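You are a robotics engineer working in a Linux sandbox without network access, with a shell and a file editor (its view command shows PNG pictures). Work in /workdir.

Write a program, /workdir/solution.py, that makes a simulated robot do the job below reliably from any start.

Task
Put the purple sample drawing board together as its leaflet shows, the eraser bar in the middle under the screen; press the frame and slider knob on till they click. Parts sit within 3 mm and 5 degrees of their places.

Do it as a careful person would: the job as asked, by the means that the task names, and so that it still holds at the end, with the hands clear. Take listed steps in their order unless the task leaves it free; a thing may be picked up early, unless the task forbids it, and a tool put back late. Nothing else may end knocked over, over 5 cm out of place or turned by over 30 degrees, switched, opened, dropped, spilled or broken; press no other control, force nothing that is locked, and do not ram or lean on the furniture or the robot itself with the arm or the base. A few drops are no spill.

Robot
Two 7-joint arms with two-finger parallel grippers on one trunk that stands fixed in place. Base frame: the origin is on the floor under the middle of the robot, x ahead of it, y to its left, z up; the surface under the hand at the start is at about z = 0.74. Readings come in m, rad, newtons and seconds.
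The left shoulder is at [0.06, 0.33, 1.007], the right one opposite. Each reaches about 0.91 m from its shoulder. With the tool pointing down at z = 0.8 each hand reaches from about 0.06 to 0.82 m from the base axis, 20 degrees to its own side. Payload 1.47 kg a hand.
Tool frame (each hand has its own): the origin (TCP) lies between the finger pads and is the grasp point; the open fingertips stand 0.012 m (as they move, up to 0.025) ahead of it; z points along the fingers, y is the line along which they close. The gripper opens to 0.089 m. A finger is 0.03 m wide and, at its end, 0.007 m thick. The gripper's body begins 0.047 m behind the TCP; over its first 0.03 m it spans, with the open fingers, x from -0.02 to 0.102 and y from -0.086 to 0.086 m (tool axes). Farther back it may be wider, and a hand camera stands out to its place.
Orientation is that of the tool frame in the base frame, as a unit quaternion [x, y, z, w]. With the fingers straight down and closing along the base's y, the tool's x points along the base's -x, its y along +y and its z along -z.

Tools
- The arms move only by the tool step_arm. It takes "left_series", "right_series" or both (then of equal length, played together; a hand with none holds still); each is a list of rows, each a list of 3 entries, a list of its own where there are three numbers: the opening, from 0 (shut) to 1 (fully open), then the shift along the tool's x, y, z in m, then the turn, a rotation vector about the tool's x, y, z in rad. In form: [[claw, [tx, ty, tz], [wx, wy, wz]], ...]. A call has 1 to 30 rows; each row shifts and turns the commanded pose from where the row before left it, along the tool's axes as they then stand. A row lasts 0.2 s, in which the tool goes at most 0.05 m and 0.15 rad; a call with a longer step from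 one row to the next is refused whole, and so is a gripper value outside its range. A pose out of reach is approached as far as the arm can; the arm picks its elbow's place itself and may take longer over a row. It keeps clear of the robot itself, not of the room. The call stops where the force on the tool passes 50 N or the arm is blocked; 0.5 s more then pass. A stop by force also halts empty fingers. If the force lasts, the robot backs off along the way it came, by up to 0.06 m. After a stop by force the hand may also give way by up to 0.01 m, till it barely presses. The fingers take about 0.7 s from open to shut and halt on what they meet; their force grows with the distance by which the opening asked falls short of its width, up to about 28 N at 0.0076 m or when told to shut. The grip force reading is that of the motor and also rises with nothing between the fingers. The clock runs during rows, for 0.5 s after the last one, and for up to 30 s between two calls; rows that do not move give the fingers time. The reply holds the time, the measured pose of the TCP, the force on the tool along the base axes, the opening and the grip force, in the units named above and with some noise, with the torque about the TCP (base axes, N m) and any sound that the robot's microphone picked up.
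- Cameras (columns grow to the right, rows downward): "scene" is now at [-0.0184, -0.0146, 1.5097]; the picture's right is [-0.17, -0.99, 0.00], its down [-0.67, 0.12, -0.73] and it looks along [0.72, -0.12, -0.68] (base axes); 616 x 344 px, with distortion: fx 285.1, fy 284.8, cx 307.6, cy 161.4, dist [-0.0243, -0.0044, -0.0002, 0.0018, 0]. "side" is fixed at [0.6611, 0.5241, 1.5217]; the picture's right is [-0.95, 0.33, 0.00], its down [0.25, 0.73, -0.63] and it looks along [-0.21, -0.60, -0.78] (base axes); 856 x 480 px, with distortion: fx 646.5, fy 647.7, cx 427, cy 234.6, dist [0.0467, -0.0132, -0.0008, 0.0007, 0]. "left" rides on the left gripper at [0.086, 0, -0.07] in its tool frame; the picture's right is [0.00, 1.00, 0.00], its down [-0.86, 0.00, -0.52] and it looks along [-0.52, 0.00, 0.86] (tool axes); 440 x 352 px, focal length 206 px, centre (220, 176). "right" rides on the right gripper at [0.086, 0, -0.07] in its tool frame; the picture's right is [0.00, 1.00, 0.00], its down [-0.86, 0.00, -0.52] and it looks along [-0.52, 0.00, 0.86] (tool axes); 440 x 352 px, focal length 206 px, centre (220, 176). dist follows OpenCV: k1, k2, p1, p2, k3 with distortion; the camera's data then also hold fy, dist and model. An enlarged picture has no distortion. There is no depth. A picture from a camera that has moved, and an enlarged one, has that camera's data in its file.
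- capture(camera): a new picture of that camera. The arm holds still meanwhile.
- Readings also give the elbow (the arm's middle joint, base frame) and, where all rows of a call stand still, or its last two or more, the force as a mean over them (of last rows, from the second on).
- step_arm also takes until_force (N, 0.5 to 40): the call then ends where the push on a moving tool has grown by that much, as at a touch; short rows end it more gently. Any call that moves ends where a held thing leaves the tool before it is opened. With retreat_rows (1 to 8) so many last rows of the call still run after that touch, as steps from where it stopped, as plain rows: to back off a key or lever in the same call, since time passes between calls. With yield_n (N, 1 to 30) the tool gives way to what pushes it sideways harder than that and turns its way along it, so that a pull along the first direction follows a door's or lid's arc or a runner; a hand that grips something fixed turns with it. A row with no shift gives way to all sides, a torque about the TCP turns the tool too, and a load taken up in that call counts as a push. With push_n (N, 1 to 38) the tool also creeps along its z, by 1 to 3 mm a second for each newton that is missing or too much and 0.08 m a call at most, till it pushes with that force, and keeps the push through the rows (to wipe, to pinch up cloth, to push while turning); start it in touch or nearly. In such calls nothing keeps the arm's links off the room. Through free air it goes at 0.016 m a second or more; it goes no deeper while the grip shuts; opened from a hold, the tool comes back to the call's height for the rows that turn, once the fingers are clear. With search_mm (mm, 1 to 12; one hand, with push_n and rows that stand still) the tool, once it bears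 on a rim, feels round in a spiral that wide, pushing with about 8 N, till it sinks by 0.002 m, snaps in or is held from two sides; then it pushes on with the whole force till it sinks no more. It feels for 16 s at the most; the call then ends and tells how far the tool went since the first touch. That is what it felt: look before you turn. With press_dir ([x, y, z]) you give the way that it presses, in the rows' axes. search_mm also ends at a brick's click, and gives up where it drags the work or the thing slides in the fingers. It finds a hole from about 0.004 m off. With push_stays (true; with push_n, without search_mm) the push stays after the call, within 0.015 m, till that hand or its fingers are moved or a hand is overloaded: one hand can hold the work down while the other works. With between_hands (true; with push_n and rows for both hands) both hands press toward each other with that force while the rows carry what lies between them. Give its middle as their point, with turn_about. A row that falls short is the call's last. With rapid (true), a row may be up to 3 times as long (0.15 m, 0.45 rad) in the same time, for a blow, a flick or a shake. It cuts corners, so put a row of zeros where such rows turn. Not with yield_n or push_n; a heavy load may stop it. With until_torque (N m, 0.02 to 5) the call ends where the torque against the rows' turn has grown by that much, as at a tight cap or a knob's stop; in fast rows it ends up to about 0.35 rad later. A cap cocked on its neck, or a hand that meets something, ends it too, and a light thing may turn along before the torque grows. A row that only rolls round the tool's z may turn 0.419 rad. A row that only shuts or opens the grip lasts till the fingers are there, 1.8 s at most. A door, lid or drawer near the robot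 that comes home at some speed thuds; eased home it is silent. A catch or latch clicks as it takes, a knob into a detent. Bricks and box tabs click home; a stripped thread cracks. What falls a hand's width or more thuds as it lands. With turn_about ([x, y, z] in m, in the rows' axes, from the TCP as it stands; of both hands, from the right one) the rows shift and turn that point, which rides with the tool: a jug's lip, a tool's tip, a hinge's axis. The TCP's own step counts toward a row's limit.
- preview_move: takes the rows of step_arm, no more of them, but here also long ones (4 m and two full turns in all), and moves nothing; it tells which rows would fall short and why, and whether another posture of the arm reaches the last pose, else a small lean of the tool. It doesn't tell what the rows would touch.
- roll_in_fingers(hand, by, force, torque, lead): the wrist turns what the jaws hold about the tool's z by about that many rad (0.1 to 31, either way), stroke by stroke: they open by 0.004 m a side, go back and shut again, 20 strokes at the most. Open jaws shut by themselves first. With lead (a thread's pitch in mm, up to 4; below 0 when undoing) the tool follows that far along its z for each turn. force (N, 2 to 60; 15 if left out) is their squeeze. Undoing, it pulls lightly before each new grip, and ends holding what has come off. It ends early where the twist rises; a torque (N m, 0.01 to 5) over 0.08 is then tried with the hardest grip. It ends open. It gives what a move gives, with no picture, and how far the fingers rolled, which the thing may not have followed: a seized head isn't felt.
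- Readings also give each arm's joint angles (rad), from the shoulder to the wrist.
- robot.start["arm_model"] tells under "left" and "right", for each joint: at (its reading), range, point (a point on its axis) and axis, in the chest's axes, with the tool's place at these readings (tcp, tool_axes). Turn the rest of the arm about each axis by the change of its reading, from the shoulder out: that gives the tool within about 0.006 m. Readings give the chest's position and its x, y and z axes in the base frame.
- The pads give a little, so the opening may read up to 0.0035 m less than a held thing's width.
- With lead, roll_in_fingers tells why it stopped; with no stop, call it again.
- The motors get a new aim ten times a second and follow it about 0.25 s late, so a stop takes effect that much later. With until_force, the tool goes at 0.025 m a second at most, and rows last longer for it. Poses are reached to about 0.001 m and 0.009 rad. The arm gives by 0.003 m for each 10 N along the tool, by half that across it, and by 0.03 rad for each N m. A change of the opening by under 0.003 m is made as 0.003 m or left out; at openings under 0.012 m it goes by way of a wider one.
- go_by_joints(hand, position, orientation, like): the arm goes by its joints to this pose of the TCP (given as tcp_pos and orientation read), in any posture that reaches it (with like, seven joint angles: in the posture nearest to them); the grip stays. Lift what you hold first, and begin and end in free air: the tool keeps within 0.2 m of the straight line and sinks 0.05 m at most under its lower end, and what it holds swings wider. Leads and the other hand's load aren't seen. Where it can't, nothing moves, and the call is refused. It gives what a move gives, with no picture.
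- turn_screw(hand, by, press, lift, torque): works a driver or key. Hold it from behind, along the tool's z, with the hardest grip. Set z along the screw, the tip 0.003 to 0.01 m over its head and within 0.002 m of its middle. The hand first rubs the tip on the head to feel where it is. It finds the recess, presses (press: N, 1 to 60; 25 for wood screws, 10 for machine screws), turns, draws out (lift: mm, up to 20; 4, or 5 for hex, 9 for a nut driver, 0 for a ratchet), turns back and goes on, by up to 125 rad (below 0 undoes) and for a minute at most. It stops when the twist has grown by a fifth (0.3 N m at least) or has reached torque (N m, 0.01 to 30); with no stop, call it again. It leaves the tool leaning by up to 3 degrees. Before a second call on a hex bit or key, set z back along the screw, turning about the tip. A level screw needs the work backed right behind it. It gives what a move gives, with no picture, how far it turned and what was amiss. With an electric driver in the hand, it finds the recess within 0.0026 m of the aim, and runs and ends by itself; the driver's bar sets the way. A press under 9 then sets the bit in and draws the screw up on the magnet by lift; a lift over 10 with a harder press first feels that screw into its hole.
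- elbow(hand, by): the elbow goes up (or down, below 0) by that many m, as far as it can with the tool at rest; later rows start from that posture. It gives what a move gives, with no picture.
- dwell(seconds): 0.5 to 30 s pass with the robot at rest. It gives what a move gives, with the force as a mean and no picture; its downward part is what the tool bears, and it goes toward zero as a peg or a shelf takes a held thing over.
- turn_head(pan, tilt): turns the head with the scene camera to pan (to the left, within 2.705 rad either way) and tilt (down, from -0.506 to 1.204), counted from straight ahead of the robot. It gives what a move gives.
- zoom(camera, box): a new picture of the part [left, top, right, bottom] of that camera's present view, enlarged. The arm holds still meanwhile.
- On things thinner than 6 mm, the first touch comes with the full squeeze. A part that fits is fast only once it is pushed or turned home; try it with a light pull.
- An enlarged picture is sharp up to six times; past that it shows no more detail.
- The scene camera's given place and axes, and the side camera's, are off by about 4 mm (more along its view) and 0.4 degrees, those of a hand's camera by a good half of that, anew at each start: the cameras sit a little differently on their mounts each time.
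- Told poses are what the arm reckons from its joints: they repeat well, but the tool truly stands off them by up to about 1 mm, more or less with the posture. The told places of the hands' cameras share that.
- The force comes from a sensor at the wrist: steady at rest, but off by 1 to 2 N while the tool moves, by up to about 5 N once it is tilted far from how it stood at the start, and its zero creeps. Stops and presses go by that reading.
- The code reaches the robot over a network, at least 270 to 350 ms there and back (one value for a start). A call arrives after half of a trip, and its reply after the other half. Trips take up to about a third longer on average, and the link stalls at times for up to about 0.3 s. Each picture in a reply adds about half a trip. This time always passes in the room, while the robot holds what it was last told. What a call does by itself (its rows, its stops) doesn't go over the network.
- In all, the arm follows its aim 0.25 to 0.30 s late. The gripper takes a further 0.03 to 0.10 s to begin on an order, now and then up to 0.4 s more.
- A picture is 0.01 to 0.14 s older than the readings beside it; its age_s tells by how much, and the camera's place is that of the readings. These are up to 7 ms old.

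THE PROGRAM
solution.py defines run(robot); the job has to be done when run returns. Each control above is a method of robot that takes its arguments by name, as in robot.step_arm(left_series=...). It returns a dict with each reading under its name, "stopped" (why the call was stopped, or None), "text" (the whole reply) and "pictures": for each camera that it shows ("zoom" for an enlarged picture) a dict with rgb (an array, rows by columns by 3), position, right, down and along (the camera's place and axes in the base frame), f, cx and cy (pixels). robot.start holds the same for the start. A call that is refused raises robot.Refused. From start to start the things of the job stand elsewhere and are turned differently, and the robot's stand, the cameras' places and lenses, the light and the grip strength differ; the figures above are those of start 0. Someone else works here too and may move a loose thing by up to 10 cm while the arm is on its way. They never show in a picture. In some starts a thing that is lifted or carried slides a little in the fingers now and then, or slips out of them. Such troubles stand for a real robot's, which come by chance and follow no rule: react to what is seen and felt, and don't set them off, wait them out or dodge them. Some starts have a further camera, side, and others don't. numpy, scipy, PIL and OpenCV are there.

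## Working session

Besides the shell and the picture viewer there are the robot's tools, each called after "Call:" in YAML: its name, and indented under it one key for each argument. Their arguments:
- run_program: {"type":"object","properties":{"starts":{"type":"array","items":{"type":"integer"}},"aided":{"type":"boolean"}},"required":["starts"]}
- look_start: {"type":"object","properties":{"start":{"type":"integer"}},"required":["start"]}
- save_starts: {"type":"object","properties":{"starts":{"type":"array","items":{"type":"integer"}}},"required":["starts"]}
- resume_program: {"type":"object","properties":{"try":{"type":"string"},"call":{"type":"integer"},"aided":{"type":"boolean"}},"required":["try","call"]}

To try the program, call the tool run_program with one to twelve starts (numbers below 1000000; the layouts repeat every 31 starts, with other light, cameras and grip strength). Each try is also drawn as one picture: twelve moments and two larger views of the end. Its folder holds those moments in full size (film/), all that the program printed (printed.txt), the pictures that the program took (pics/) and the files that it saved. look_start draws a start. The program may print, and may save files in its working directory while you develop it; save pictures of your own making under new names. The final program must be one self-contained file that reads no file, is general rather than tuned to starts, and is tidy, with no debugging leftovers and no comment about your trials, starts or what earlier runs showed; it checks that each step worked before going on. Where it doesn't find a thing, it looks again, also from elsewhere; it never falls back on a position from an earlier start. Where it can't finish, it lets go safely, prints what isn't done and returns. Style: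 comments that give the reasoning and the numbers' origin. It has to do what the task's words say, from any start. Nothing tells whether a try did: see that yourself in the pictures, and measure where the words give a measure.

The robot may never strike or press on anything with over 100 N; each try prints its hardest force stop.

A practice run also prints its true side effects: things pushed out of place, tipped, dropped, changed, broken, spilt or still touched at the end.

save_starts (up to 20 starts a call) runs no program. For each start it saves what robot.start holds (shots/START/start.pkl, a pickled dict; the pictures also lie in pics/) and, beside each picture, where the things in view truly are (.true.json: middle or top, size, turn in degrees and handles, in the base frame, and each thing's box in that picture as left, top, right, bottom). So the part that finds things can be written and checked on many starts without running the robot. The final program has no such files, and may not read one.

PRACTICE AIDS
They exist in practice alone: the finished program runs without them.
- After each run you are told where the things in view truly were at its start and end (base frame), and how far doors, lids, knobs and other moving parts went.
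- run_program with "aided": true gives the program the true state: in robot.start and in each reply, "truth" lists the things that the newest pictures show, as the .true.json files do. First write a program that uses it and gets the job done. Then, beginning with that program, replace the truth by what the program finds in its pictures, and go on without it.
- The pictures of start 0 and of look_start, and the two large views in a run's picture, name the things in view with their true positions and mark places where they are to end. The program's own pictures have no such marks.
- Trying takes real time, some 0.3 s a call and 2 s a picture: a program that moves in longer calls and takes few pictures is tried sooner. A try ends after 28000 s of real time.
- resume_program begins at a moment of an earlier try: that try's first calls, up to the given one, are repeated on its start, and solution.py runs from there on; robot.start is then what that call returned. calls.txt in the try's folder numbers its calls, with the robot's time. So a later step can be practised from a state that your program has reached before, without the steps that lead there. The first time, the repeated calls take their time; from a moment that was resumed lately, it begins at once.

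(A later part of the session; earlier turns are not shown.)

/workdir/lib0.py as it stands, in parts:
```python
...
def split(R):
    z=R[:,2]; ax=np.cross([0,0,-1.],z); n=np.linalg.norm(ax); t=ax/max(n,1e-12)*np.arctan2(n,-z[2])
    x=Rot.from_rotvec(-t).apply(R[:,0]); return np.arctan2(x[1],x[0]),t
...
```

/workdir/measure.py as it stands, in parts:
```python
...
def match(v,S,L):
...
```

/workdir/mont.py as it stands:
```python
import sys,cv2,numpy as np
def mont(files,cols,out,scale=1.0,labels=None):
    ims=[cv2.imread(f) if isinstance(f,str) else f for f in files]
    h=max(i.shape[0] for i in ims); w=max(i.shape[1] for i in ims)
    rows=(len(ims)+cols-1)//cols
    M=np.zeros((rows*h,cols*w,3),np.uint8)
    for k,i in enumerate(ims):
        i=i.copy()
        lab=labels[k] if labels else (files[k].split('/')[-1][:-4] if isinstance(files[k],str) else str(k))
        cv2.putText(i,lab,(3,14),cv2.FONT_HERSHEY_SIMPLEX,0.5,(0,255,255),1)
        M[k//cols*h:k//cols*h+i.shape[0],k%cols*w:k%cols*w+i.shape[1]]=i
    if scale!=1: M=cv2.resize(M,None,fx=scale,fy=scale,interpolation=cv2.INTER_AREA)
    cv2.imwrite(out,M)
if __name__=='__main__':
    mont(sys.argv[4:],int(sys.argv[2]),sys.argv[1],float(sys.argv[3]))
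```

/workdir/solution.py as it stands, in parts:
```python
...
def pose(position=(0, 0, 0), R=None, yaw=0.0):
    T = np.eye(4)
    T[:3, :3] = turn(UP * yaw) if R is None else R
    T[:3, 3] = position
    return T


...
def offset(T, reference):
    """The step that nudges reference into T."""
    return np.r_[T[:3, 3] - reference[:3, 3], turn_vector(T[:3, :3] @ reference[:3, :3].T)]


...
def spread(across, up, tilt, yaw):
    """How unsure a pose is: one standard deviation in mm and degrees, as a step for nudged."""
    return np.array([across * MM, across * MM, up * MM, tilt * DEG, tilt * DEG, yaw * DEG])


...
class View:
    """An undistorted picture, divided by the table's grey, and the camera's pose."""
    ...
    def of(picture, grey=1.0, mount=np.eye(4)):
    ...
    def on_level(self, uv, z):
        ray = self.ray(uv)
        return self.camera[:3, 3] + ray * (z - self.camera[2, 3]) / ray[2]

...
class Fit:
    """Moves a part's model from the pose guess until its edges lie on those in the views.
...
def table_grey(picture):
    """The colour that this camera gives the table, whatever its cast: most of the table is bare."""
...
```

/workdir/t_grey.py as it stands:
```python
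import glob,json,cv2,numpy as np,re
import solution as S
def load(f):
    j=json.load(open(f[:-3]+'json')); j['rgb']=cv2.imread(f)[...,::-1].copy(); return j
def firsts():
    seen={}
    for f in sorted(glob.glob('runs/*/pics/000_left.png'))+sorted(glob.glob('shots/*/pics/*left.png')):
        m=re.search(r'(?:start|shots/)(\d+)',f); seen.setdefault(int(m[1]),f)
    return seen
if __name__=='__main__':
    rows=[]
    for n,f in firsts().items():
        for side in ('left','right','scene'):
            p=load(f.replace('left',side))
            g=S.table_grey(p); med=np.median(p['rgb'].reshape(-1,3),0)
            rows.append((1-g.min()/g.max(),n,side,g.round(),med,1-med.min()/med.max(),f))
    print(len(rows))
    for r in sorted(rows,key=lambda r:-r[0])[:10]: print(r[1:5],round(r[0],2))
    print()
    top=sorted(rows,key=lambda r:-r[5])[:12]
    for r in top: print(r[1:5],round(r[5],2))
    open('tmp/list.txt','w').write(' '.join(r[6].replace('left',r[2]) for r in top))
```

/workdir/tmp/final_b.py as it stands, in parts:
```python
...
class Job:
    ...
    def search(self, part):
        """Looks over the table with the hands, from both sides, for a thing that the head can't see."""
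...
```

```bash
cd /workdir && for n in 174 175 171; do echo $n; grep "turn_head" runs/045_start$n/calls.txt | tr '\n' ' '; echo; done; python3 - <<'E'
import glob,json,numpy as np
import solution as S
from t_grey import load
for n,T0 in ((174,(0.684,-0.012,179)),(175,(0.616,0.081,0))):
    P=f'runs/045_start{n}/pics/'
    T=S.pose((T0[0],T0[1],0.74),yaw=np.radians(T0[2])); first=T.copy()
    g=(S.table_grey(load(P+'000_left.png'))+S.table_grey(load(P+'000_right.png')))/2
    out=[]
    for f in sorted(glob.glob(P+'*zoom.png')):
        p=load(f)
        if p['position'][2]>1.3 or p['position'][2]<0.9: continue
        v=S.View.of(p,g)
        c=v.on_level(v.size/2,0.76)
        if np.linalg.norm(c[:2]-T[:2,3])>0.11: continue
        fit=max((S.Fit(S.CASE,T,[v],S.spread(a,1,1,2)*S.FLAT_ON_TABLE,r*1e-3) for a,r in((3,4),(6,8),(8,14))),key=lambda f:f.score)
        if fit.score>0.5:
            T=fit.T; d=S.offset(T,first); out.append(f"{f[-12:-9]}:{d[0]*1e3:.0f},{d[1]*1e3:.0f}")
    print(n,' '.join(out))
E
```

```text
174
3 13.1 s turn_head 46 107.9 s turn_head 475 798.3 s turn_head 
175
3 13.4 s turn_head 
171
3 13.5 s turn_head 147 285.0 s turn_head 219 415.6 s turn_head 
174 016:-3,0 019:-1,-2 023:2,-2 030:-1,1 034:-1,1 039:-0,1 118:1,-0 121:2,2 161:1,1 164:2,0 213:-1,-1 217:3,-4 258:1,0 262:2,-0 305:1,-1 308:2,1 356:5,-3 377:1,-2 381:4,-4 394:4,-4 427:4,-4 430:-0,-2 456:-0,-2
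175 017:4,1 020:4,-0 024:2,-3 077:0,-2 124:-0,-4 127:-1,-1 242:-8,4 246:-9,6 250:-11,9 282:-9,5 285:-12,8 323:-12,4 355:-13,4 406:-11,8 410:-11,6 426:-11,6 430:-11,8 489:-14,4 498:-15,4 517:-14,8 520:-14,6
```

```bash
cd /workdir && python3 - <<'E'
for n,a,b in ((174,405,476),(175,95,215)):
    L=[l.split() for l in open(f'runs/045_start{n}/calls.txt')]
    print(n,' '.join((f"[{L[i][0]}z]" if L[i][3]=='zoom' else f"{float(L[i][1])-float(L[i-1][1]):.1f}") for i in range(a,b) if L[i][3]!='dwell'))
E
ls runs/045_start174/pics | grep png | awk -F_ '$1>425 && $1<530{printf "%s ",$1}'; echo; ls runs/045_start175/pics | grep png | awk -F_ '$1>120 && $1<250{printf "%s ",$1}'
```

```text
174 1.2 [408z] 3.2 [411z] 5.7 1.9 2.3 [416z] 3.1 [419z] 5.5 [422z] 1.8 2.5 1.1 1.2 1.3 1.2 3.5 1.0 [432z] 1.4 1.8 [436z] 2.1 1.0 [440z] 1.3 1.9 9.9 1.1 [446z] 1.6 1.1 1.2 1.1 1.1 [453z] 1.4 1.0 1.1 1.1 1.1 1.1 1.7 9.9 1.1 [464z] 1.6 2.8 1.1 3.9 1.1 1.3 1.2 1.7 3.1 4.4 1.4 0.3
175 1.3 1.3 1.6 1.8 [101z] 3.3 [104z] 3.4 [107z] 3.2 [110z] 4.4 1.1 [114z] 2.1 2.6 1.1 1.3 1.5 1.4 4.4 1.1 1.3 3.7 2.2 3.8 1.2 [129z] 2.7 1.8 [133z] 2.7 1.1 1.1 1.2 1.1 1.1 1.2 1.8 1.2 [144z] 2.8 1.1 1.1 1.3 1.8 15.0 1.1 1.8 1.4 1.7 2.8 1.1 [158z] 3.3 [161z] 3.8 [164z] 3.3 [167z] 6.2 [170z] 2.1 2.6 1.2 1.8 1.5 1.4 2.4 1.2 [180z] 1.6 1.7 [184z] 3.1 1.2 1.3 1.4 1.5 1.7 [192z] 3.2 [195z] 4.1 [198z] 3.3 [201z] 9.0 5.5 2.7 3.1 [207z] 3.5 1.2 [211z] 2.9 [214z] 4.2
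427 430 453 456 462 465 468 478 482 487 493 500 512 524 525 526 527 528 
124 127 131 134 139 156 161 173 188 192 195 198 202 213 217 225 229 232 235 242 246 
```

```bash
cd /workdir && python3 - <<'E'
import glob,re,collections
rows=collections.defaultdict(list)
for d in sorted(glob.glob('runs/02[78]_*')+glob.glob('runs/03[167]_*')):
    cur=None
    for l in open(d+'/log.txt'):
        m=re.match(r'\[\d+\] (insert|locate|set_down|recover) ?(\w*)',l)
        if m:
            cur=None
            if m[1]=='insert': cur=[]; rows[m[2]].append(cur)
        m=re.search(r'(down|searched): missing (\S+)',l)
        if m and cur is not None: cur.append(float(m[2]))
for p in rows:
    if p=='screen': continue
    print(p,sorted(r[0] for r in rows[p] if len(r)==1)[::-1][:12],[r for r in rows[p] if len(r)>1])
E
P=runs/045_start174/pics; python3 mont.py tmp/m.png 4 0.85 $P/487_zoom.png $P/493_zoom.png $P/500_zoom.png $P/512_zoom.png
```

```text
eraser [4.8, 3.1, 3.0, 2.8, 2.7, 2.7, 1.9, 1.8, 1.6, 0.7, 0.7, 0.6] [[8.4, 7.6]]
triangle [1.5, 1.5, 1.4, 1.0, 0.9, 0.8, 0.8, 0.7, 0.7, 0.7, 0.6, 0.6] [[6.0, 1.1], [5.1, 4.4], [5.7, 0.5], [5.8, 5.6, 0.2]]
square [4.6, 4.5, 4.4, 4.3, 4.0, 3.6, 1.2, 1.1, 0.8, 0.6, 0.4, 0.3] [[4.9, 4.8, -0.5]]
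round [4.5, 2.3, 2.2, 1.5, 0.5, 0.4, 0.4, 0.3, 0.3, 0.2, 0.2, 0.2] [[4.9, -0.2], [4.8, -0.3]]
frame [5.1, 4.7, 2.1, 1.9, 1.9, 1.8, 1.8, 1.8, 1.8, 1.8, 1.7, 1.7] [[6.0, 4.7]]
knob [1.9, 1.7, 1.6, 1.6, 1.4, 1.3, 1.3, 1.3, 1.3, 1.3, 1.2, 1.2] [[5.5, 1.1], [6.2, 1.1], [5.5, 1.0], [5.6, 0.7], [5.7, 1.0], [5.7, 1.2], [6.1, 6.0, 0.4], [6.1, 1.2], [6.3, 1.2], [5.8, 1.0]]
stylus [4.5, 4.4, 4.4, 4.2, 4.2, 3.9, 3.8, 3.8, 3.7, 3.7, 3.6, 3.6] []
```

View /workdir/tmp/m.png

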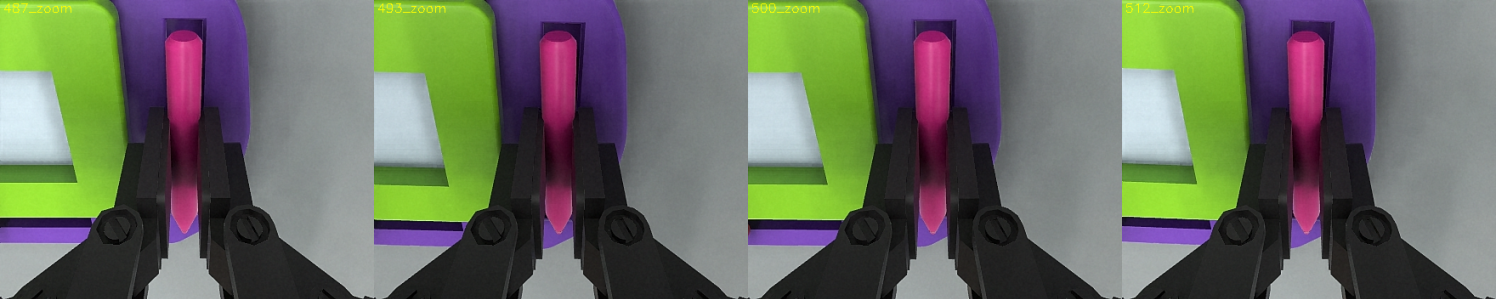

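```bash
cd /workdir && ls && ls src && cat src/g_plan.py
```

```text
__pycache__
build.sh
dev_resume.py
exp.py
layouts.txt
lib0.py
m_case.py
m_case2.py
m_case3.py
m_col.py
m_parts.py
measure.py
mont.py
pics
runs
shots
solution.py
src
start0
sub.py
summ.py
t_case.py
t_cast.py
t_drift.py
t_fit.py
t_grey.py
t_held.py
t_load.py
t_loc.py
t_moves.py
t_ov.py
t_plan.py
t_run.py
t_side.py
t_side2.py
t_side3.py
t_stats.py
t_survey.py
tmp
tools_layouts.py
viz.py
a_geom.py
b_parts.py
c_vision.py
d_fit.py
e_arm.py
f_table.py
g_plan.py
h_job.py
z_dev.py


# ---------------------------------------------------------------------------------------------
# Where each part belongs, and how to take it there
# ---------------------------------------------------------------------------------------------

class Seat:
    """A part's place in the case (mm).

    entry: how far above it the part meets the rim. stuck: a part that stops higher above it than
    this has not gone in. drop: from how far above it the part may be let go, because the fingers
    don't fit into its hollow.
    """

    def __init__(self, position, entry, stuck, yaw=0.0, drop=0.0):
        self.T = pose(np.array(position) * MM, yaw=yaw)
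        self.entry, self.stuck, self.drop = entry * MM, stuck * MM, drop * MM


SEATS = {ERASER: Seat((0, -13, 5.2), 14.8, 6),
         SCREEN: Seat((0, 8, 12), 8, 7.5, drop=6),
         STAMPS[0]: Seat((-96, 33, 13), 7, 4.8),
         STAMPS[1]: Seat((-96, -1, 13), 7, 4.8),
         STAMPS[2]: Seat((-96, -36, 13), 7, 4.8),
         FRAME: Seat((0, 8, 12.8), 7.2, 5.5),
         KNOB: Seat((0, -52, 21.7), 7.5, 5),
         STYLUS: Seat((96, -1.4, 20), 5.5, 4.8, yaw=np.pi / 2, drop=3.6)}
PEG = np.array([0, -39, 20]) * MM  # the part of the eraser bar that takes the knob


class Hold:
    """All the grips on one spot of a part: poses of the tool in the part's frame, with costs.

    The pads close on width, may reach down to the height lowest and bear up to the height top
    (mm). Pitching or rolling the tool lengthens the arm's reach but leaves less of the pads on the
    part. aheads: how far ahead of the pads' middle the spot may be, and best: where it should be;
    ahead, the camera sees more.
    """

    def __init__(self, spot, width, lowest, top, yaws, best=0, cost=0.0, rolls=(0,), aheads=(-11, -6, 0, 7)):
        self.width, self.opening = width * MM, (width + 9) * MM
        self.skin = skin(gripper(self.width, self.opening))
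        self.release_skin = skin(gripper(self.width, self.width + 4 * MM))
        grips, costs = [], []
        for pitch, roll, ahead in itertools.product([*PITCHES, *STEEP_PITCHES], np.array(rolls) * DEG, aheads):
            rise = (PAD + ahead * np.sign(pitch)) * abs(np.sin(pitch))
            depth = top - lowest - rise
            for yaw in yaws if depth > max(1.5, 0.35 * (top - lowest)) else ():
                R = pointing_down(yaw * DEG, pitch) @ turn([roll, 0, 0])
                point = np.r_[spot, lowest + rise - 0.2 * width * abs(roll)] * MM
                grips.append(pose(point - R @ (ahead * MM, 0, tip_reach(self.width)), R))
                costs.append(cost + abs(pitch) / (30 * DEG) + abs(roll) / (2 * DEG)
                             + 1.5 * rise / depth + abs(ahead - best) / 16)
        self.grips, self.costs = np.array(grips), np.array(costs)


class Push:
    """Tool poses in which the fingertips, gap apart, bear on a part's top, evenly about its middle."""

    def __init__(self, gap, top, yaws):
        self.opening, self.skin = gap, skin(gripper(gap))
        grips, costs = [], []
        for pitch, yaw in itertools.product(PITCHES, yaws):
            R = pointing_down(yaw * DEG, pitch)
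            lowest = (-PAD * MM * np.sign(pitch), 0, tip_reach(gap))
            grips.append(pose(UP * top * MM - R @ lowest, R))
            costs.append(abs(pitch) / (30 * DEG) + 0.5 * bool(pitch))
        self.grips, self.costs = np.array(grips), np.array(costs)


class Lift:
    """Grips across the handle of a part that has fallen over and lies at pose T.

    The handle is taken at the pads' rear corner, which is the lowest once the hand has pitched
    forward to stand the part up.
    """

    def __init__(self, T, handle, width):
        self.width, self.opening = width * MM, (width + 9) * MM
        self.skin = skin(gripper(self.width, self.opening))
        axis = np.arctan2(T[1, 2], T[0, 2])
        yaws = np.arange(0, 360, 15 if tilt_of(T) > 165 * DEG else 180) * DEG + axis
        turns = [pointing_down(yaw, pitch * DEG) for yaw in yaws for pitch in (-10, -5, 0, 10, 20, 30)]
        spots = [(x * MM, 0, tip_reach(self.width) - 3.5 * MM) for x in (-9.5, 9.5)]
        grips = [pose(carry(T, np.array(handle) * MM) - R @ spots[int(R[:, 0] @ T[:3, 2] < -0.3)], R) for R in turns]
        self.grips, self.costs = inverse(T) @ np.array(grips), np.zeros(len(grips))


class Wing:
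    """Grips with the pads' rear corner on a wing of the eraser bar, when that lies on its back.

    They close along the bar, so pitching the hand rolls it onto its side and frees its peg.
    """

    def __init__(self):
        self.width, self.opening = 5.5 * MM, 14.5 * MM
        self.skin = skin(gripper(self.width, self.opening))
        grips, corner = [], (-PAD * MM, 0, tip_reach(self.width))
        for x, y, pitch in itertools.product((-7.3, 7.3), (-41.75, 41.75), (-8, 0, 8)):
            R = turn(UP * np.pi * (x < 0)) @ turn([0, pitch * DEG, 0])
            grips.append(pose(np.array([x, y, 4.6]) * MM - R @ corner, R))
        self.grips = np.array(grips)
        self.costs = 12 * np.abs(self.grips[:, 2, 0])  # a pitched pad reaches down to what the bar lies on


PITCHES = np.arange(-24, 41, 8) * DEG
STEEP_PITCHES = np.array([48, 56, 62]) * DEG  # good enough only for fetching a far part nearer
ALL_ROUND, ALONG_X, ALONG_Y = range(0, 360, 15), (0, 180), (90, 270)
HOLDS = {
    # The bar between flat pads can't turn; the peg serves where the bar can't be got at.
    ERASER: [Hold((0, y), 12, 1.3, 5.6, ALONG_Y, cost=abs(y) / 50) for y in (-15, 0, 15)]
    + [Hold((0, -39), 10.6, 7.5, 16, ALL_ROUND, cost=1.5), Hold((0, -39), 7, 17, 23, ALL_ROUND, cost=4)],
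    # Only the screen's upper part is taken, so that the rest is in the recess when it is let go.
    # The case's notch is just as wide as a finger: right in the middle, one could jam in it.
    SCREEN: [Hold((0, 0), 58, 2.8, 7, ALONG_X, best=7, rolls=(0, -1.5, 1.5, -3, 3, -4, 4), aheads=(-11, -6, 7))]
    + [Hold((x, 0), 58, 2.8, 7, ALONG_X, cost=6) for x in (-40, 40)],
    FRAME: [Hold((x, y), 22, 9, 14.5, ALONG_X, cost=abs(x) / 30) for x in (-26, 0, 26) for y in (-36, 36)]
    + [Hold((x, 0), 21, 9, 14.5, ALONG_Y, cost=2) for x in (-65.5, 65.5)],
    KNOB: [Hold((0, 0), 21, 3, 11.5, ALL_ROUND, best=7), Hold((0, 0), 21, 7.5, 11.5, ALL_ROUND, best=7, cost=2)],
    STYLUS: [Hold((x, 0), 11, -2.8, 0, ALONG_X, cost=abs(x - 3) / 5) for x in (3, -20, 30)],
    **dict.fromkeys(STAMPS, [Hold((0, 0), 12.4, 10.5, 21, ALL_ROUND, best=7),
                             Hold((0, 0), 12.4, 15.5, 21, ALL_ROUND, best=7, cost=4)])}

# Half-open fingers splay under a push, so they are used shut or wide open. Wide open they bear
# on the frame's two long walls if they stand at a slant to it.
PUSHES = {FRAME: [Push(FULLY_OPEN, 16, [a + b for a in ALONG_X for b in (-45, -35, -25, 25, 35, 45)])],
          KNOB: [Push(0, 14.8, ALL_ROUND)]}
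HANDLES = {ERASER: ((0, -39, 17), 10.6), KNOB: ((0, 0, 6.5), 21), **dict.fromkeys(STAMPS, ((0, 0, 16.5), 12.4))}

Plan = collections.namedtuple("Plan", "cost arm hold grip target staged")
STAGING_COST = 3.5  # a second carry is one more chance to slip: it has to save a poor grip


class Planner:
    """Chooses the arm and the grip, and a stop on the table if no one grip serves both ends.

    All costs are preferences on one scale, on which pitching the hand by 30 degrees counts 1.
    The hand must clear things by the measuring error of 1.5 mm, and should by four times that.
    """

    def __init__(self, table, arms, part, holds=HOLDS):
        self.table, self.arms, self.part, self.holds = table, arms, part, holds[part]
        self.choices = [(hold, grip) for hold in self.holds for grip in hold.grips]
        self.grip_costs = (np.concatenate([hold.costs for hold in self.holds])
                           + 0.3 * np.array([[arm.parked] for arm in arms]))
        relief = table.relief(without=part)
        self.close, self.roomy = relief.widened(1.5 * MM), relief.widened(6 * MM)

    def costs(self, poses, close, drop=0.0, releasing=False):
        """By pose of the part, arm and grip: the cost of having the hand there."""
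        costs = []
        for hold in self.holds:
            tools = np.asarray(poses)[:, None] @ hold.grips
            strain = np.stack([arm.strain(tools) for arm in self.arms], 1)
            reached = np.isfinite(strain).any(1)
            points = hold.release_skin if releasing else hold.skin
            crowding = np.full(reached.shape, np.inf)
            if reached.any():
                crowding[reached] = np.where(close.headroom(tools[reached], points) + drop < 0.2 * MM, np.inf,
                                             np.clip(-self.roomy.headroom(tools[reached], points) / (5 * MM), 0, 2))
            costs.append(strain + crowding[:, None])
        return np.concatenate(costs, -1)

    def free_spots(self, seat):
        """Places on the bare table that both hands reach, those with the least detour first."""
        room = cv2.distanceTransform((self.roomy.heights == 0).view(np.uint8), cv2.DIST_L2, 3) * MM
        spots = np.array([(x, y, TABLE) for x in np.arange(0.36, 0.62, 0.03) for y in np.arange(-0.15, 0.16, 0.03)])
        column, row = ((spots[:, :2] - Relief.CORNER) / MM).astype(int).T
        lack = np.maximum(self.part.radius + 30 * MM - room[row, column], 0)
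        easy_reach = 0.66  # with the fingers straight down at the table's height
        far = np.maximum(np.max([length(spots - arm.shoulder) for arm in self.arms], 0) - easy_reach, 0)
        detour = length(spots - self.table.middle(self.part)) + length(spots - seat[:3, 3])
        return spots[np.argsort(detour + 5 * far + 30 * lack)]

    def cheapest(self, costs, targets, staged=False):
        target, arm, choice = np.unravel_index(np.argmin(costs), costs.shape)
        return Plan(costs.min(), self.arms[arm], *self.choices[choice], targets[target], staged)

    def in_place(self):
        """The cheapest Plan for getting at the part where it is."""
        poses = [self.table.poses[self.part]]
        return self.cheapest(self.costs(poses, self.close) + self.grip_costs, poses)

    def taking(self, shunned):
        """By arm and grip: the cost of taking the part. shunned: tool poses at which that failed."""
        T, relief = self.table.poses[self.part], self.close
        if self.table.rest.clearance(np.r_[T[:2, 3], TABLE]) < 0:
            # The rest is known only as a block, so it counts no higher than what lies on it.
            lowest = carry(T, self.part.corners)[:, 2].min() - TABLE
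            relief = self.table.relief(self.part, rest=max(lowest - 1.5 * MM, 0)).widened(1.5 * MM)
        costs = self.costs([T], relief)[0] + self.grip_costs
        for failed in shunned:
            costs += 3 * np.array([length(offset(T @ grip, failed) * (1, 1, 1, 0.03, 0.03, 0.03)) < 0.02
                                   for _, grip in self.choices])
        return costs

    def plan(self, seat, shunned=()):
        """The cheapest Plan for bringing the part to the pose seat."""
        part, taking = self.part, self.taking(shunned)
        seats = part.twins(seat)
        seating = self.costs(seats, self.close, SEATS[part].drop, releasing=True)
        seating[..., [grip[2, 0] > np.sin(PITCHES[-1] + DEG) for _, grip in self.choices]] = np.inf
        plans = [self.cheapest(taking + seating, seats)]
        if plans[0].cost > STAGING_COST:
            spot = self.free_spots(seat)[0]
            stops = np.array([part.resting(pose(spot, yaw=yaw), TABLE) for yaw in np.arange(12) * 30 * DEG])
            stopping = self.costs(stops, self.close)
            onward = (stopping + seating.min(0) + self.grip_costs).min((1, 2), keepdims=True)
            plans.append(self.cheapest(taking + stopping + onward + STAGING_COST, stops, staged=True))
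        return min(plans, key=lambda plan: plan.cost)

    def righting(self, shunned):
        """The Plan that leaves a fallen part as nearly upright as can be, for it to tip back by itself.

        The hand pitches outward by 56 degrees, where the wrist still clears the table. A part that
        points the wrong way for this is only put down in a better direction.
        """
        taking, plans = self.taking(shunned), []
        for spot in self.free_spots(self.table.poses[self.part])[:40:4]:
            for arm, costs in zip(self.arms, taking):
                for (hold, grip), cost in zip(self.choices, costs):
                    for swing, pitch in ((0, 56), (90, 0)) if np.isfinite(cost) else ():
                        R = pointing_down(arm.heading(spot) + swing * DEG, pitch * DEG) @ grip[:3, :3].T
                        stop = self.part.resting(pose(spot, R), TABLE)
                        if self.roomy.headroom([stop @ grip], hold.skin) > -2 * MM:
                            total = cost + arm.strain(stop @ grip) + tilt_of(stop) / (8 * DEG)
                            plans.append(Plan(total, arm, hold, grip, stop, True))
        return min(plans, key=lambda plan: plan.cost, default=Plan(np.inf, *[None] * 5))
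```

```bash
cd /workdir && cat src/h_job.py
```

```text
# ---------------------------------------------------------------------------------------------
# The job
# ---------------------------------------------------------------------------------------------

TRIES = 6  # for each part: every pair of viewpoints gets two turns
SWINGS = [(-35, 35), (-75, 30), (-30, 75)]  # degrees round a part: each try looks from other sides

# The scores that fits need. Shading hides up to a fifth of a part's edges, while a model that
# lies on a wrong edge misses a third. Less will do where a pose is only to be confirmed, and
# least in the fingers, which shade the part.
TO_FIND, TO_CONFIRM, TO_HOLD = 0.78, 0.66, 0.5

# How a held part may have moved in the fingers. One picture tells little about depth, so the
# freer a move, the better it has to fit. Each is: that handicap, the spread in the hand's level
# axes, and the moves (ahead, down, spin) from which fits begin; all in mm and degrees.
SLIDES = [(0, down, 0) for down in (0, 2, 4, 6, 8)]
SLIPS = [(0, (0.4, 0.4, 0.2, 0.3, 0.3, 1), [(0, 0, 0)]),
         (0.06, (0.4, 0.4, 0.2, 0.3, 0.3, 1), [(-1.3, 0, 0), (1.3, 0, 0)]),
         (0.15, (0.1, 0.3, 1, 0.2, 0.5, 1), SLIDES),
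         (0.15, (0.4, 0.4, 0.4, 0.3, 0.5, 5), [(0, 0, spin) for spin in (-20, -10, 10, 20)]),
         (0.25, (0.8, 0.3, 1, 1.6, 4, 1), SLIDES),
         (0.33, (1.5, 0.8, 1.5, 2, 6, 6), list(itertools.product((-3, 0, 3), (0, 4), (-10, 0, 10))))]


class Job:
    def __init__(self, robot):
        self.link = Link(robot)
        self.arms = [Arm(self.link, side) for side in ("left", "right")]
        self.table = Table()
        self.head_error = np.zeros(3)  # what puts the head camera's places on those of the hands
        self.shunned = []  # tool poses at which a grip failed
        self.doubts = collections.defaultdict(list)  # by part: (point, weight) where a close look failed
        self.clicked = set()
        self.presses = collections.Counter()
        self.load = None  # (part, its pose in the tool frame) while one is held
        self.case_measured = False
        self.setbacks = 0  # how often the present step has failed

    def too_poor(self, fit, needed, leniency=0.06):
        """After each failure with a part, a somewhat poorer fit has to do.

        Where it is shaded, a fallen eraser bar is as grey as the table and shows no edge.
        """
        return fit.score < (needed - leniency * self.setbacks) * (0.7 if fit.look is FALLEN_ERASER else 1)

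    # -- getting about

    def handiest(self, point):
        return min(self.arms, key=lambda arm: length(arm.shoulder - point) + 0.1 * arm.parked)

    def travel(self, arm, goal):
        """Brings the arm to the goal in its usual posture, with the other one out of the way."""
        for other in self.arms:
            if other is not arm and not other.parked:
                self.park(other)
        if arm.parked:
            arm.swing_to(arm.ready_for(goal))
        self.cross(arm, goal)
        if arm.contorted:
            self.cross(arm, arm.ready_for(goal))
            arm.swing_to(arm.aim)
            self.cross(arm, goal)

    def cross(self, arm, goal):
        """Goes up, across and down, clear of all that is known, to the goal or as low over it as is safe."""
        body, margin, carried = skin(gripper(max(arm.gap, arm.opening))), 20 * MM, None
        if self.load:
            carried, held = self.load
            body, margin = np.vstack([body, carry(held, carried.hull_points)]), 10 * MM
        relief = self.table.relief(without=carried).widened(10 * MM)
        way = np.array([arm.aim] + arm.route(arm.aim, goal, stride=0.01))
        safe = way[:, 2, 3] + margin - relief.headroom(way, body)
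        corners = [shifted(T, UP * max(safe.max() - T[2, 3], 0)) for T in (arm.aim, goal)]
        end = shifted(goal, UP * max(safe[-1] - goal[2, 3], 0))
        if corners[0][2, 3] > arm.aim[2, 3] + MM:
            arm.rise(corners[0][2, 3] - arm.aim[2, 3])
        if corners[1][2, 3] > end[2, 3] + MM:
            arm.go(corners[1], within=4 * MM)
        arm.go(end)

    def park(self, arm):
        """Beside its shoulder a hand is clear of the other arm and of the head camera's view."""
        place = np.array([0.33, 0.56 * arm.sign, 0.98])
        if arm.aim[2, 3] < 0.86:
            arm.rise(0.87 - arm.aim[2, 3])
        arm.go(pose(place, pointing_down(arm.heading(place) - 0.6 * arm.sign)), within=0.01)
        if arm.contorted:  # an elbow that leans inward would hide the table from the head
            arm.swing_to(arm.aim)
        arm.parked = True

    def views_of(self, arm, point, size, swings, lean=10):
        views = []
        for swing in swings:
            self.travel(arm, arm.viewpoint(point, swing * DEG, max(0.19, 0.85 * size), lean))
            views.append(arm.look(point, size))
        return views

    # -- finding things

    def overview(self):
        """The table as the head camera sees it, in four enlarged pictures."""
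        for arm in self.arms:
            if not arm.parked:
                self.park(arm)
        self.link("turn_head", pan=0, tilt=0.9)
        whole = self.link("capture", camera="scene")["pictures"]["scene"]
        within_reach = [(x, y, TABLE) for x in (0.3, 0.95) for y in (-0.56, 0.54)]
        uv = View.of(whole).project(within_reach)
        columns, rows = np.linspace(uv.min(0), uv.max(0), 3).T
        boxes = [[columns[i] - 3, rows[k] - 3, columns[i + 1] + 3, rows[k + 1] + 3] for i in (0, 1) for k in (0, 1)]
        tiles = [self.link("zoom", camera="scene", box=box)["pictures"]["zoom"] for box in boxes]
        view = evenly_lit(stitched(tiles, table_grey(whole)))
        view.camera = shifted(view.camera, self.head_error)
        return Overview(view)

    def survey(self):
        """Finds the case, the loose parts and all else on the table anew."""
        overview, table = self.overview(), self.table
        guesses = [T for _, T in overview.sightings(CASE, Relief())[:1]]
        if not guesses and CASE not in table.poses:
            table.map_the_rest(overview)
            self.search(CASE)
        known = table.poses.get(CASE)
        guesses += [] if known is None else [known]
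        seen = best_of([Fit(CASE, T, [overview.view], spread(3, 1, 1, 3), 4 * MM) for T in guesses]).T
        if known is None:
            table.place_case(seen)
        else:
            seen = seen @ pose(yaw=np.pi * (seen[:3, 0] @ known[:3, 0] < 0))  # from afar its ends look alike
            if length(carry(seen, CASE.corners) - carry(known, CASE.corners)).max() > 6 * MM:  # beyond its error
                table.place_case(seen)
                self.case_measured = False
        self.sight_parts(overview)
        if not self.case_measured:
            self.measure_case(self.handiest(seen[:3, 3]))
            if not self.head_error.any():
                self.head_error = (table.poses[CASE] - seen)[:3, 3] * (1, 1, 0)
                overview.view.camera = shifted(overview.view.camera, self.head_error)
            self.sight_parts(overview)

    def sight_parts(self, overview):
        table = self.table
        before = {part: table.poses.pop(part, None) for part in PARTS if part not in table.seated}
        relief = table.parts_relief()
        for part, T in before.items():
            self.sight(part, overview, relief, T)
        table.map_the_rest(overview)

    def sight(self, part, overview, relief, before=None):
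        """Takes the likeliest spot. A part that was moved or has fallen lies within about 12 cm of before."""
        found = []
        for likeness, T in overview.sightings(part, relief):
            if before is not None:
                likeness -= np.clip(length(T[:2, 3] - before[:2, 3]) - 0.12, 0, 0.15)
            likeness -= sum(doubt for point, doubt in self.doubts[part] if length(T[:2, 3] - point[:2]) < 0.03)
            found.append((likeness, T))
        likeness, T = max(found, key=lambda f: f[0], default=(0, None))
        if likeness > 0.2:
            self.table.poses[part] = T

    def search(self, part):
        """Looks over the table with the hands, from both sides, for a thing that the head can't see."""
        places = [np.array([0.55, 0, TABLE]) if part is CASE else self.table.middle(CASE)]
        places += [np.array([x, y, TABLE]) for y in (0.2, -0.2) for x in (0.7, 0.45)]
        for place, swing in itertools.product(places, (-75, 75)):
            view, = self.views_of(self.handiest(place), place, 0.33, [swing])
            self.sight(part, Overview(view), self.table.parts_relief())
            if part in self.table.poses:
                return
        raise Trouble(f"the {part.name} is not to be seen")

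    def measure_case(self, arm):
        """Three views from round the case show where it is, and how the camera sits on the hand."""
        table, first = self.table, arm.mount is None
        self.case_measured = False
        views = self.views_of(arm, table.middle(CASE), 0.28, (50 * arm.sign, 0, -50 * arm.sign))
        fit = recognise_case(views, table.poses[CASE], table.parts_relief(without=CASE).widened(2 * MM), first)
        if fit is None or self.too_poor(fit, TO_CONFIRM, leniency=0.03):
            raise Trouble("the case is not where it was")
        if first:
            arm.mount = fit.mount
        table.place_case(fit.T)
        self.case_measured = True

    def refit_case(self, views, relief):
        """The case as these views show it: a part in them then shares the camera's errors.

        The case is light, so a finger or a part that rubs on it may have pushed it along.
        """
        relief, best = relief.widened(2 * MM), None
        for across, yaw, reach in (0.8, 0.25, 2), (3, 1.5, 6), (6, 3, 12):
            unsure = spread(across, 4, 2, yaw) * FLAT_ON_TABLE
            fit = Fit(CASE, self.table.poses[CASE], views, unsure, reach * MM, relief)
            best = fit if best is None or fit.score > best.score + 0.05 else best
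            if best.score > 0.88:
                break
        if self.too_poor(best, TO_CONFIRM, leniency=0.03):
            self.case_measured = False
            raise Trouble("the case is not where it was")
        self.table.place_case(best.T)
        for view, sway in zip(views, best.sways):
            view.camera, view.sway = shifted(view.camera, sway), 0.1 * MM

    def seat(self, part):
        """Where the part belongs. The knob belongs on the eraser's peg, wherever that has slid."""
        case = self.table.poses[CASE]
        seat = SEATS[part].T.copy()
        if part is KNOB:
            seat[:2, 3] = carry(inverse(case) @ self.table.poses[ERASER], PEG)[:2]
        return case @ seat

    def near_seat(self, part):
        return length(self.table.middle(part) - carry(self.seat(part), part.middle)) < 20 * MM

    def misplacement(self, part):
        """How far the part is from its seat: (aside, above), both at its worst corner."""
        T = self.table.poses[part]
        corners = part.corners * ((0, 0, 1) if part.turns == ROUND else (1, 0, 0) if part is STYLUS else 1)
        errors = min((carry(T, corners) - carry(seat, corners) for seat in part.twins(self.seat(part))),
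                     key=lambda e: length(e).max())
        return length(errors[:, :2]).max(), errors[:, 2].max()

    def locate(self, arm, part):
        """Measures the part, however it lies, in two views from near by."""
        table, point = self.table, self.table.middle(part)
        if arm.mount is None:
            self.measure_case(arm)
        at_home = part in table.seated or self.near_seat(part)
        swings = sorted(SWINGS[self.setbacks % len(SWINGS)],
                        key=lambda s: abs(s * DEG - arm.twist(yaw_of(arm.aim), arm.aim[:3, 3])))
        size = max(2 * part.radius + 45 * MM, 0.13 * at_home)
        views = self.views_of(arm, point, size, swings)
        if at_home:
            self.refit_case(views, table.parts_relief(without=CASE))
        guesses = [table.poses[part]]
        if at_home:
            seat = min(part.twins(self.seat(part)), key=lambda T: length(offset(T, guesses[0])[3:]))
            slides = range(-40, 41, 4) if part is ERASER and SCREEN in table.seated else [0]
            guesses += [seat @ pose((x * MM, 0, 0)) for x in slides]
        relief = table.parts_relief(without=part).widened(1 * MM)
        fit = recognise(part, views, guesses, relief)
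        if fit.score < 0.55 or fit.count < 60:  # about half of its edges are missing, or it hardly shows
            self.doubts[part].append((point, 0.3))
            raise Trouble("it is not where it seemed to be")

        # Two views tell nothing of the height of edges that run from one camera to the other.
        if tilt_of(fit.T) > 8 * DEG and not at_home:
            views += self.views_of(arm, carry(fit.T, part.middle), size, [0], lean=45)
            ends = [fit.T, fit.T @ pose(yaw=np.pi)][:2 if part is ERASER else 1]  # its peg may have been hidden
            fit = recognise(part, views, ends, relief)

        if self.too_poor(fit, TO_FIND):
            self.doubts[part].append((point, 0.1))
            raise Trouble("it can't be made out clearly")
        table.poses[part] = fit.T

        # That a thing stands level, or on the table, is known better than it can be seen.
        if tilt_of(table.poses[part]) < 15 * DEG:
            level = pose(table.middle(part), yaw=yaw_of(table.poses[part])) @ pose(-part.middle)
            standing = part.resting(level, TABLE)
            T, up = (standing, 0.15) if abs(level[2, 3] - standing[2, 3]) < 2.5 * MM else (level, 1.5)
            upright = Fit(part, T, views, spread(1.5, up, 0.02, 1.5), 2 * MM, relief)
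            if upright.score > fit.score - (0.15 if part.radius < 25 * MM else 0.05):
                table.poses[part] = upright.T

    # -- handling them

    def grasp(self, part, plan):
        """Takes the part, and checks by touch and by the fingers' gap that it has it."""
        arm, hold, table = plan.arm, plan.hold, self.table
        if not np.isfinite(plan.cost):
            raise Trouble("no grip reaches it")
        if arm.mount is None:
            self.measure_case(arm)
        self.travel(arm, shifted(table.poses[part] @ plan.grip, UP * 20 * MM))
        # It may have been moved meanwhile, and this posture has its own small errors.
        view = arm.look(table.middle(part), 2 * part.radius + 15 * MM)
        relief = table.parts_relief(without=part).widened(1 * MM)
        fit = Fit(part, table.poses[part], [view], spread(1, 0.3, 0.2, 1), 3 * MM, relief)
        if self.too_poor(fit, TO_CONFIRM):
            raise Trouble("it is no longer where it was")
        table.poses[part] = fit.T
        grip = fit.T @ plan.grip
        self.shunned.append(grip)
        arm.opening = hold.opening
        arm.go(shifted(grip, UP * (arm.aim[2, 3] - grip[2, 3])), within=0.9 * MM)
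        touched = arm.lower(arm.aim[2, 3] - grip[2, 3])
        if touched and arm.tool[2, 3] > grip[2, 3] + 1.2 * MM:
            raise Trouble("the fingers met something on the way down")
        arm.go(shifted(grip, UP * 0.7 * MM * touched), within=0.8 * MM)
        arm.open_to(0)
        if not -3.5 * MM < arm.gap - hold.width < 2 * MM:  # the pads give by up to 3.5 mm
            arm.open_to(max(hold.opening, arm.gap + 5 * MM))
            raise Trouble("the fingers did not close on it")
        self.shunned.pop()
        # Closing has brought the part to the middle between the pads.
        self.load = part, shifted(inverse(arm.tool) @ fit.T, (0, (inverse(grip) @ arm.tool)[1, 3], 0))

    def look_at_load(self, arm):
        part, held = self.load
        view = arm.look(carry(arm.tool @ held, part.middle), max(2 * part.radius + 10 * MM, 0.11))
        view.untinted = 0.45  # so close over the case, glossy sides take on its colour
        return view

    def refit_load(self, arm, view):
        """Measures the held part. It is mostly as it was taken, but it may have slid or turned."""
        part, held = self.load
        axes, fit, merit = turn(UP * lean_and_yaw(arm.tool)[1]), None, -1
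        for handicap, unsure, moves in SLIPS:
            guesses = [nudged(arm.tool @ held, np.r_[axes @ (ahead, 0, -down) * MM, UP * spin * DEG])
                       for ahead, down, spin in moves]
            best = best_of([Fit(part, T, [view], np.repeat([MM, DEG], 3) * unsure,
                                (1.5 if handicap < 0.1 else 2.5) * MM, axes=axes) for T in guesses])
            if best.score - handicap > merit:
                fit, merit = best, best.score - handicap
            if fit.score > 0.85:
                break
        if self.too_poor(fit, TO_HOLD):
            raise Trouble("it is not in the fingers as it was")
        self.load = part, inverse(arm.tool) @ fit.T
        view.in_front += [(fit.T, faces) for faces in part.faces]
        return fit.T

    def align(self, arm, twin, height):
        """Brings the held part straight over its seat, by pictures that show it and the case."""
        part = self.load[0]
        for _ in range(3):
            view = self.look_at_load(arm)
            T = self.refit_load(arm, view)
            self.refit_case([view], self.table.parts_relief(without=(CASE, part)))
            goal = shifted(self.seat(part) @ twin, UP * height)
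            error = carry(T, part.corners) - carry(goal, part.corners)
            goal = goal @ inverse(self.load[1])
            if length(error).max() < 2.5 * MM:  # over so short a way the readings are exact enough
                break
            arm.go(shifted(goal, UP * max(arm.aim[2, 3] - goal[2, 3], 0)))
            if arm.aim[2, 3] - goal[2, 3] > 0.5 * MM and arm.lower(arm.aim[2, 3] - goal[2, 3], gently=2 * MM):
                raise Trouble("it met something over its place")
        arm.settle(goal, carry(self.load[1], part.corners))

    def insert(self, part, plan):
        """Lowers the held part to a touch. If that comes at the rim it aligns anew, then feels round."""
        arm, seat = plan.arm, SEATS[part]
        twin = inverse(self.seat(part)) @ plan.target
        twin[:3, 3] = 0
        self.travel(arm, shifted(plan.target, UP * (seat.entry + 10 * MM)) @ inverse(self.load[1]))

        def missing():
            return (arm.tool @ self.load[1] - self.seat(part))[2, 3]

        for attempt in range(4):
            self.align(arm, twin, seat.entry + 2 * MM)
            arm.lower(missing() + 0.5 * MM, gently=1)
            if missing() > seat.stuck and attempt:
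                way = arm.aim[:3, :3].T @ arm.pressing_way()
                arm.play([arm.aim], push_n=8, search_mm=3, press_dir=(way / length(way)).tolist())
            if missing() < seat.stuck:
                break
            arm.rise(seat.entry + 3 * MM - missing())
        else:
            raise Trouble("it does not go in")
        self.let_go(arm)
        self.table.poses[part] = self.seat(part) @ twin

    def let_go(self, arm):
        part, held = self.load
        self.table.poses[part], self.load = arm.tool @ held, None
        arm.rise(0.7 * MM)  # fingers that bear on the case would drag it along as they open
        arm.open_to(arm.gap + 5 * MM)
        arm.rise(25 * MM)
        arm.open_to(FULLY_OPEN)

    def set_down(self, arm, target):
        """Feels its way down from above the height of the case and its parts, which may have been moved."""
        tool = target @ inverse(self.load[1])
        self.travel(arm, shifted(tool, UP * 40 * MM))
        arm.lower(arm.aim[2, 3] - tool[2, 3] + 1.5 * MM, gently=10 * MM)
        if not self.case_measured and arm.tool[2, 3] > tool[2, 3] + CASE_TOP / 2 * MM:
            self.table.strangers.fill(circle(0.08, target[:2, 3]), STRANGER_HEIGHT)
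            raise Trouble("the spot for putting it down is not free")
        self.let_go(arm)

    def has_clicked(self, part):
        """A click that is heard while the frame or the knob is being put on is that part's."""
        if self.link.clicks and part in PUSHES:
            self.clicked.add(part)
        self.link.clicks = 0
        return part in self.clicked

    def press_home(self, part):
        """Presses with the fingertips from above, so that it doesn't depend on the grip's friction."""
        plan = Planner(self.table, self.arms, part, PUSHES).in_place()
        if not np.isfinite(plan.cost):
            raise Trouble("the fingertips can't get at it")
        arm, tool = plan.arm, plan.target @ plan.grip
        self.travel(arm, shifted(tool, UP * 20 * MM))
        arm.open_to(plan.hold.opening)
        arm.go(shifted(tool, UP * 6 * MM))
        arm.press(13 * MM)
        self.presses[part] += 1
        arm.rise(20 * MM)
        arm.open_to(FULLY_OPEN)

    def find_peg(self):
        """The eraser bar may have slid. A knob that stands level over the slot is on its peg."""
        table = self.table
        x, y, z = (inverse(table.poses[CASE] @ SEATS[KNOB].T) @ table.poses[KNOB])[:3, 3]
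        if abs(x) < 42 * MM and abs(y) < 3 * MM and abs(z) < 4 * MM and tilt_of(table.poses[KNOB]) < 10 * DEG:
            table.poses[ERASER] = self.seat(ERASER) @ pose((x, 0, 0))
        elif not self.near_seat(KNOB):  # else it hides the peg
            self.locate(self.handiest(table.middle(ERASER)), ERASER)

    def centre_slider(self):
        """The eraser bar runs lightly, so it may have left the middle. The knob slides it back."""
        table = self.table
        for _ in range(4):
            case = table.poses[CASE]
            away = case[:3, 0] * (inverse(case) @ table.poses[KNOB])[0, 3]
            table.poses[ERASER] = shifted(self.seat(ERASER), away)
            if length(away) < 1.3 * MM:  # the bar's play adds up to 1.2 mm at its middle
                return
            plan = Planner(table, self.arms, KNOB).in_place()
            self.grasp(KNOB, plan)
            plan.arm.play(plan.arm.route(plan.arm.aim, shifted(plan.arm.aim, -away), stride=3 * MM), until_force=10)
            self.let_go(plan.arm)
            table.poses[ERASER] = self.seat(ERASER)
            self.locate(plan.arm, KNOB)
        raise Trouble("the slider does not stay in the middle")

    def install(self, part):
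        """Looks at the part and does what it needs next, until it is seen to sit."""
        table = self.table
        if part not in table.poses:
            self.search(part)
        arm = self.handiest(table.middle(part))
        for _ in range(8):  # righting, staging, putting in and pressing take a round each
            self.locate(arm, part)
            if part is KNOB:
                self.find_peg()
            aside, above = self.misplacement(part)
            if part in PUSHES:
                # Before its click it stands 1.5 mm high.
                fast = self.has_clicked(part) or self.presses[part] > 1 and above < 0.7 * MM
                in_place = abs(above) < 4 * MM and (aside < 5 * MM or fast)
            else:
                # The task allows 3 mm. A small part's height is seen less well, but on a rim it stands 5 mm high.
                fast = in_place = aside < 2 * MM and above < (1.5 if part in (ERASER, SCREEN) else 3.2) * MM
            if in_place and fast:
                table.seated.append(part)
                return
            if in_place:
                self.press_home(part)
                continue
            tilt = tilt_of(table.poses[part])
            if part in HANDLES and tilt > 50 * DEG:
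                hold = Wing() if part is ERASER and tilt > 135 * DEG else Lift(table.poses[part], *HANDLES[part])
                plan = Planner(table, self.arms, part, {part: [hold]}).righting(self.shunned)
            else:
                plan = Planner(table, self.arms, part).plan(self.seat(part), self.shunned)
            self.grasp(part, plan)
            arm = plan.arm
            arm.rise(15 * MM)
            if plan.staged:
                self.set_down(arm, plan.target)
            else:
                self.insert(part, plan)
        raise Trouble("it does not sit")

    def inspect(self):
        """A last look at the parts that the later steps could have disturbed."""
        table = self.table
        for part in (*STAMPS, KNOB):
            table.seated.remove(part)
            self.locate(self.handiest(table.middle(part)), part)
            if part is not KNOB and max(self.misplacement(part)) > 3.2 * MM:
                raise Trouble(f"the {part.name} has left its place")
            table.seated.append(part)
        self.centre_slider()

    def recover(self):
        """Puts down what is still held, and leaves both hands open and off the table."""
        for arm in self.arms:
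            if arm.parked:
                continue
            arm.aim = arm.tool
            if self.load and arm.gap > 3 * MM and self.has_clicked(self.load[0]):
                self.let_go(arm)
            elif self.load and arm.gap > 3 * MM:
                part, held = self.load
                arm.rise(20 * MM)
                spot = Planner(self.table, self.arms, part).free_spots(arm.tool)[0]
                stops = np.array([part.resting(pose(spot, turn(UP * yaw * DEG) @ (arm.tool @ held)[:3, :3]), TABLE)
                                  for yaw in (0, -30, 30, -60, 60, -90, 90)])
                self.set_down(arm, stops[np.argmin(arm.strain(stops @ inverse(held)) + 0.1 * np.arange(7))])
            elif self.load:  # it has fallen, so the survey should expect it about here
                self.table.poses[self.load[0]] = self.load[0].resting(arm.tool @ self.load[1], TABLE)
            self.load = None
            if arm.opening < FULLY_OPEN:
                arm.open_to(max(arm.opening, arm.gap + 5 * MM))
                arm.rise(30 * MM)
                arm.open_to(FULLY_OPEN)

    def do(self):
        """Works through the leaflet. Returns whether all is done and has been inspected."""
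        failures, surveyed = collections.Counter(), False
        while max(failures.values(), default=0) < TRIES:
            part = next((part for part in PARTS if part not in self.table.seated), None)
            self.setbacks = failures[part]
            try:
                if not surveyed:
                    self.recover()
                    self.survey()
                    surveyed = True
                if part is None:
                    self.inspect()
                    return True
                self.install(part)
            except (Trouble, np.linalg.LinAlgError, cv2.error) as trouble:  # a picture may show too little
                print(f"{part.name if part else 'last look'}: {trouble}")
                failures[part] += 1
                surveyed = False
        return False

    def withdraw(self):
        try:
            self.recover()
        except Trouble:  # there is no way to a free spot, so it is put down where it is
            for arm in self.arms:
                if self.load and not arm.parked:
                    arm.aim = arm.tool
                    arm.lower(arm.aim[2, 3] - TABLE)
                    self.let_go(arm)
        for arm in self.arms:
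            if not arm.parked:
                self.park(arm)


def run(robot):
    job = Job(robot)
    done = job.do()
    try:
        job.withdraw()
    except Trouble as trouble:
        print(f"The hands could not be withdrawn: {trouble}")
    undone = [part.name for part in PARTS if part not in job.table.seated]
    print("The drawing board is put together." if done else f"Not done: {', '.join(undone) or 'centring the slider'}.")
```

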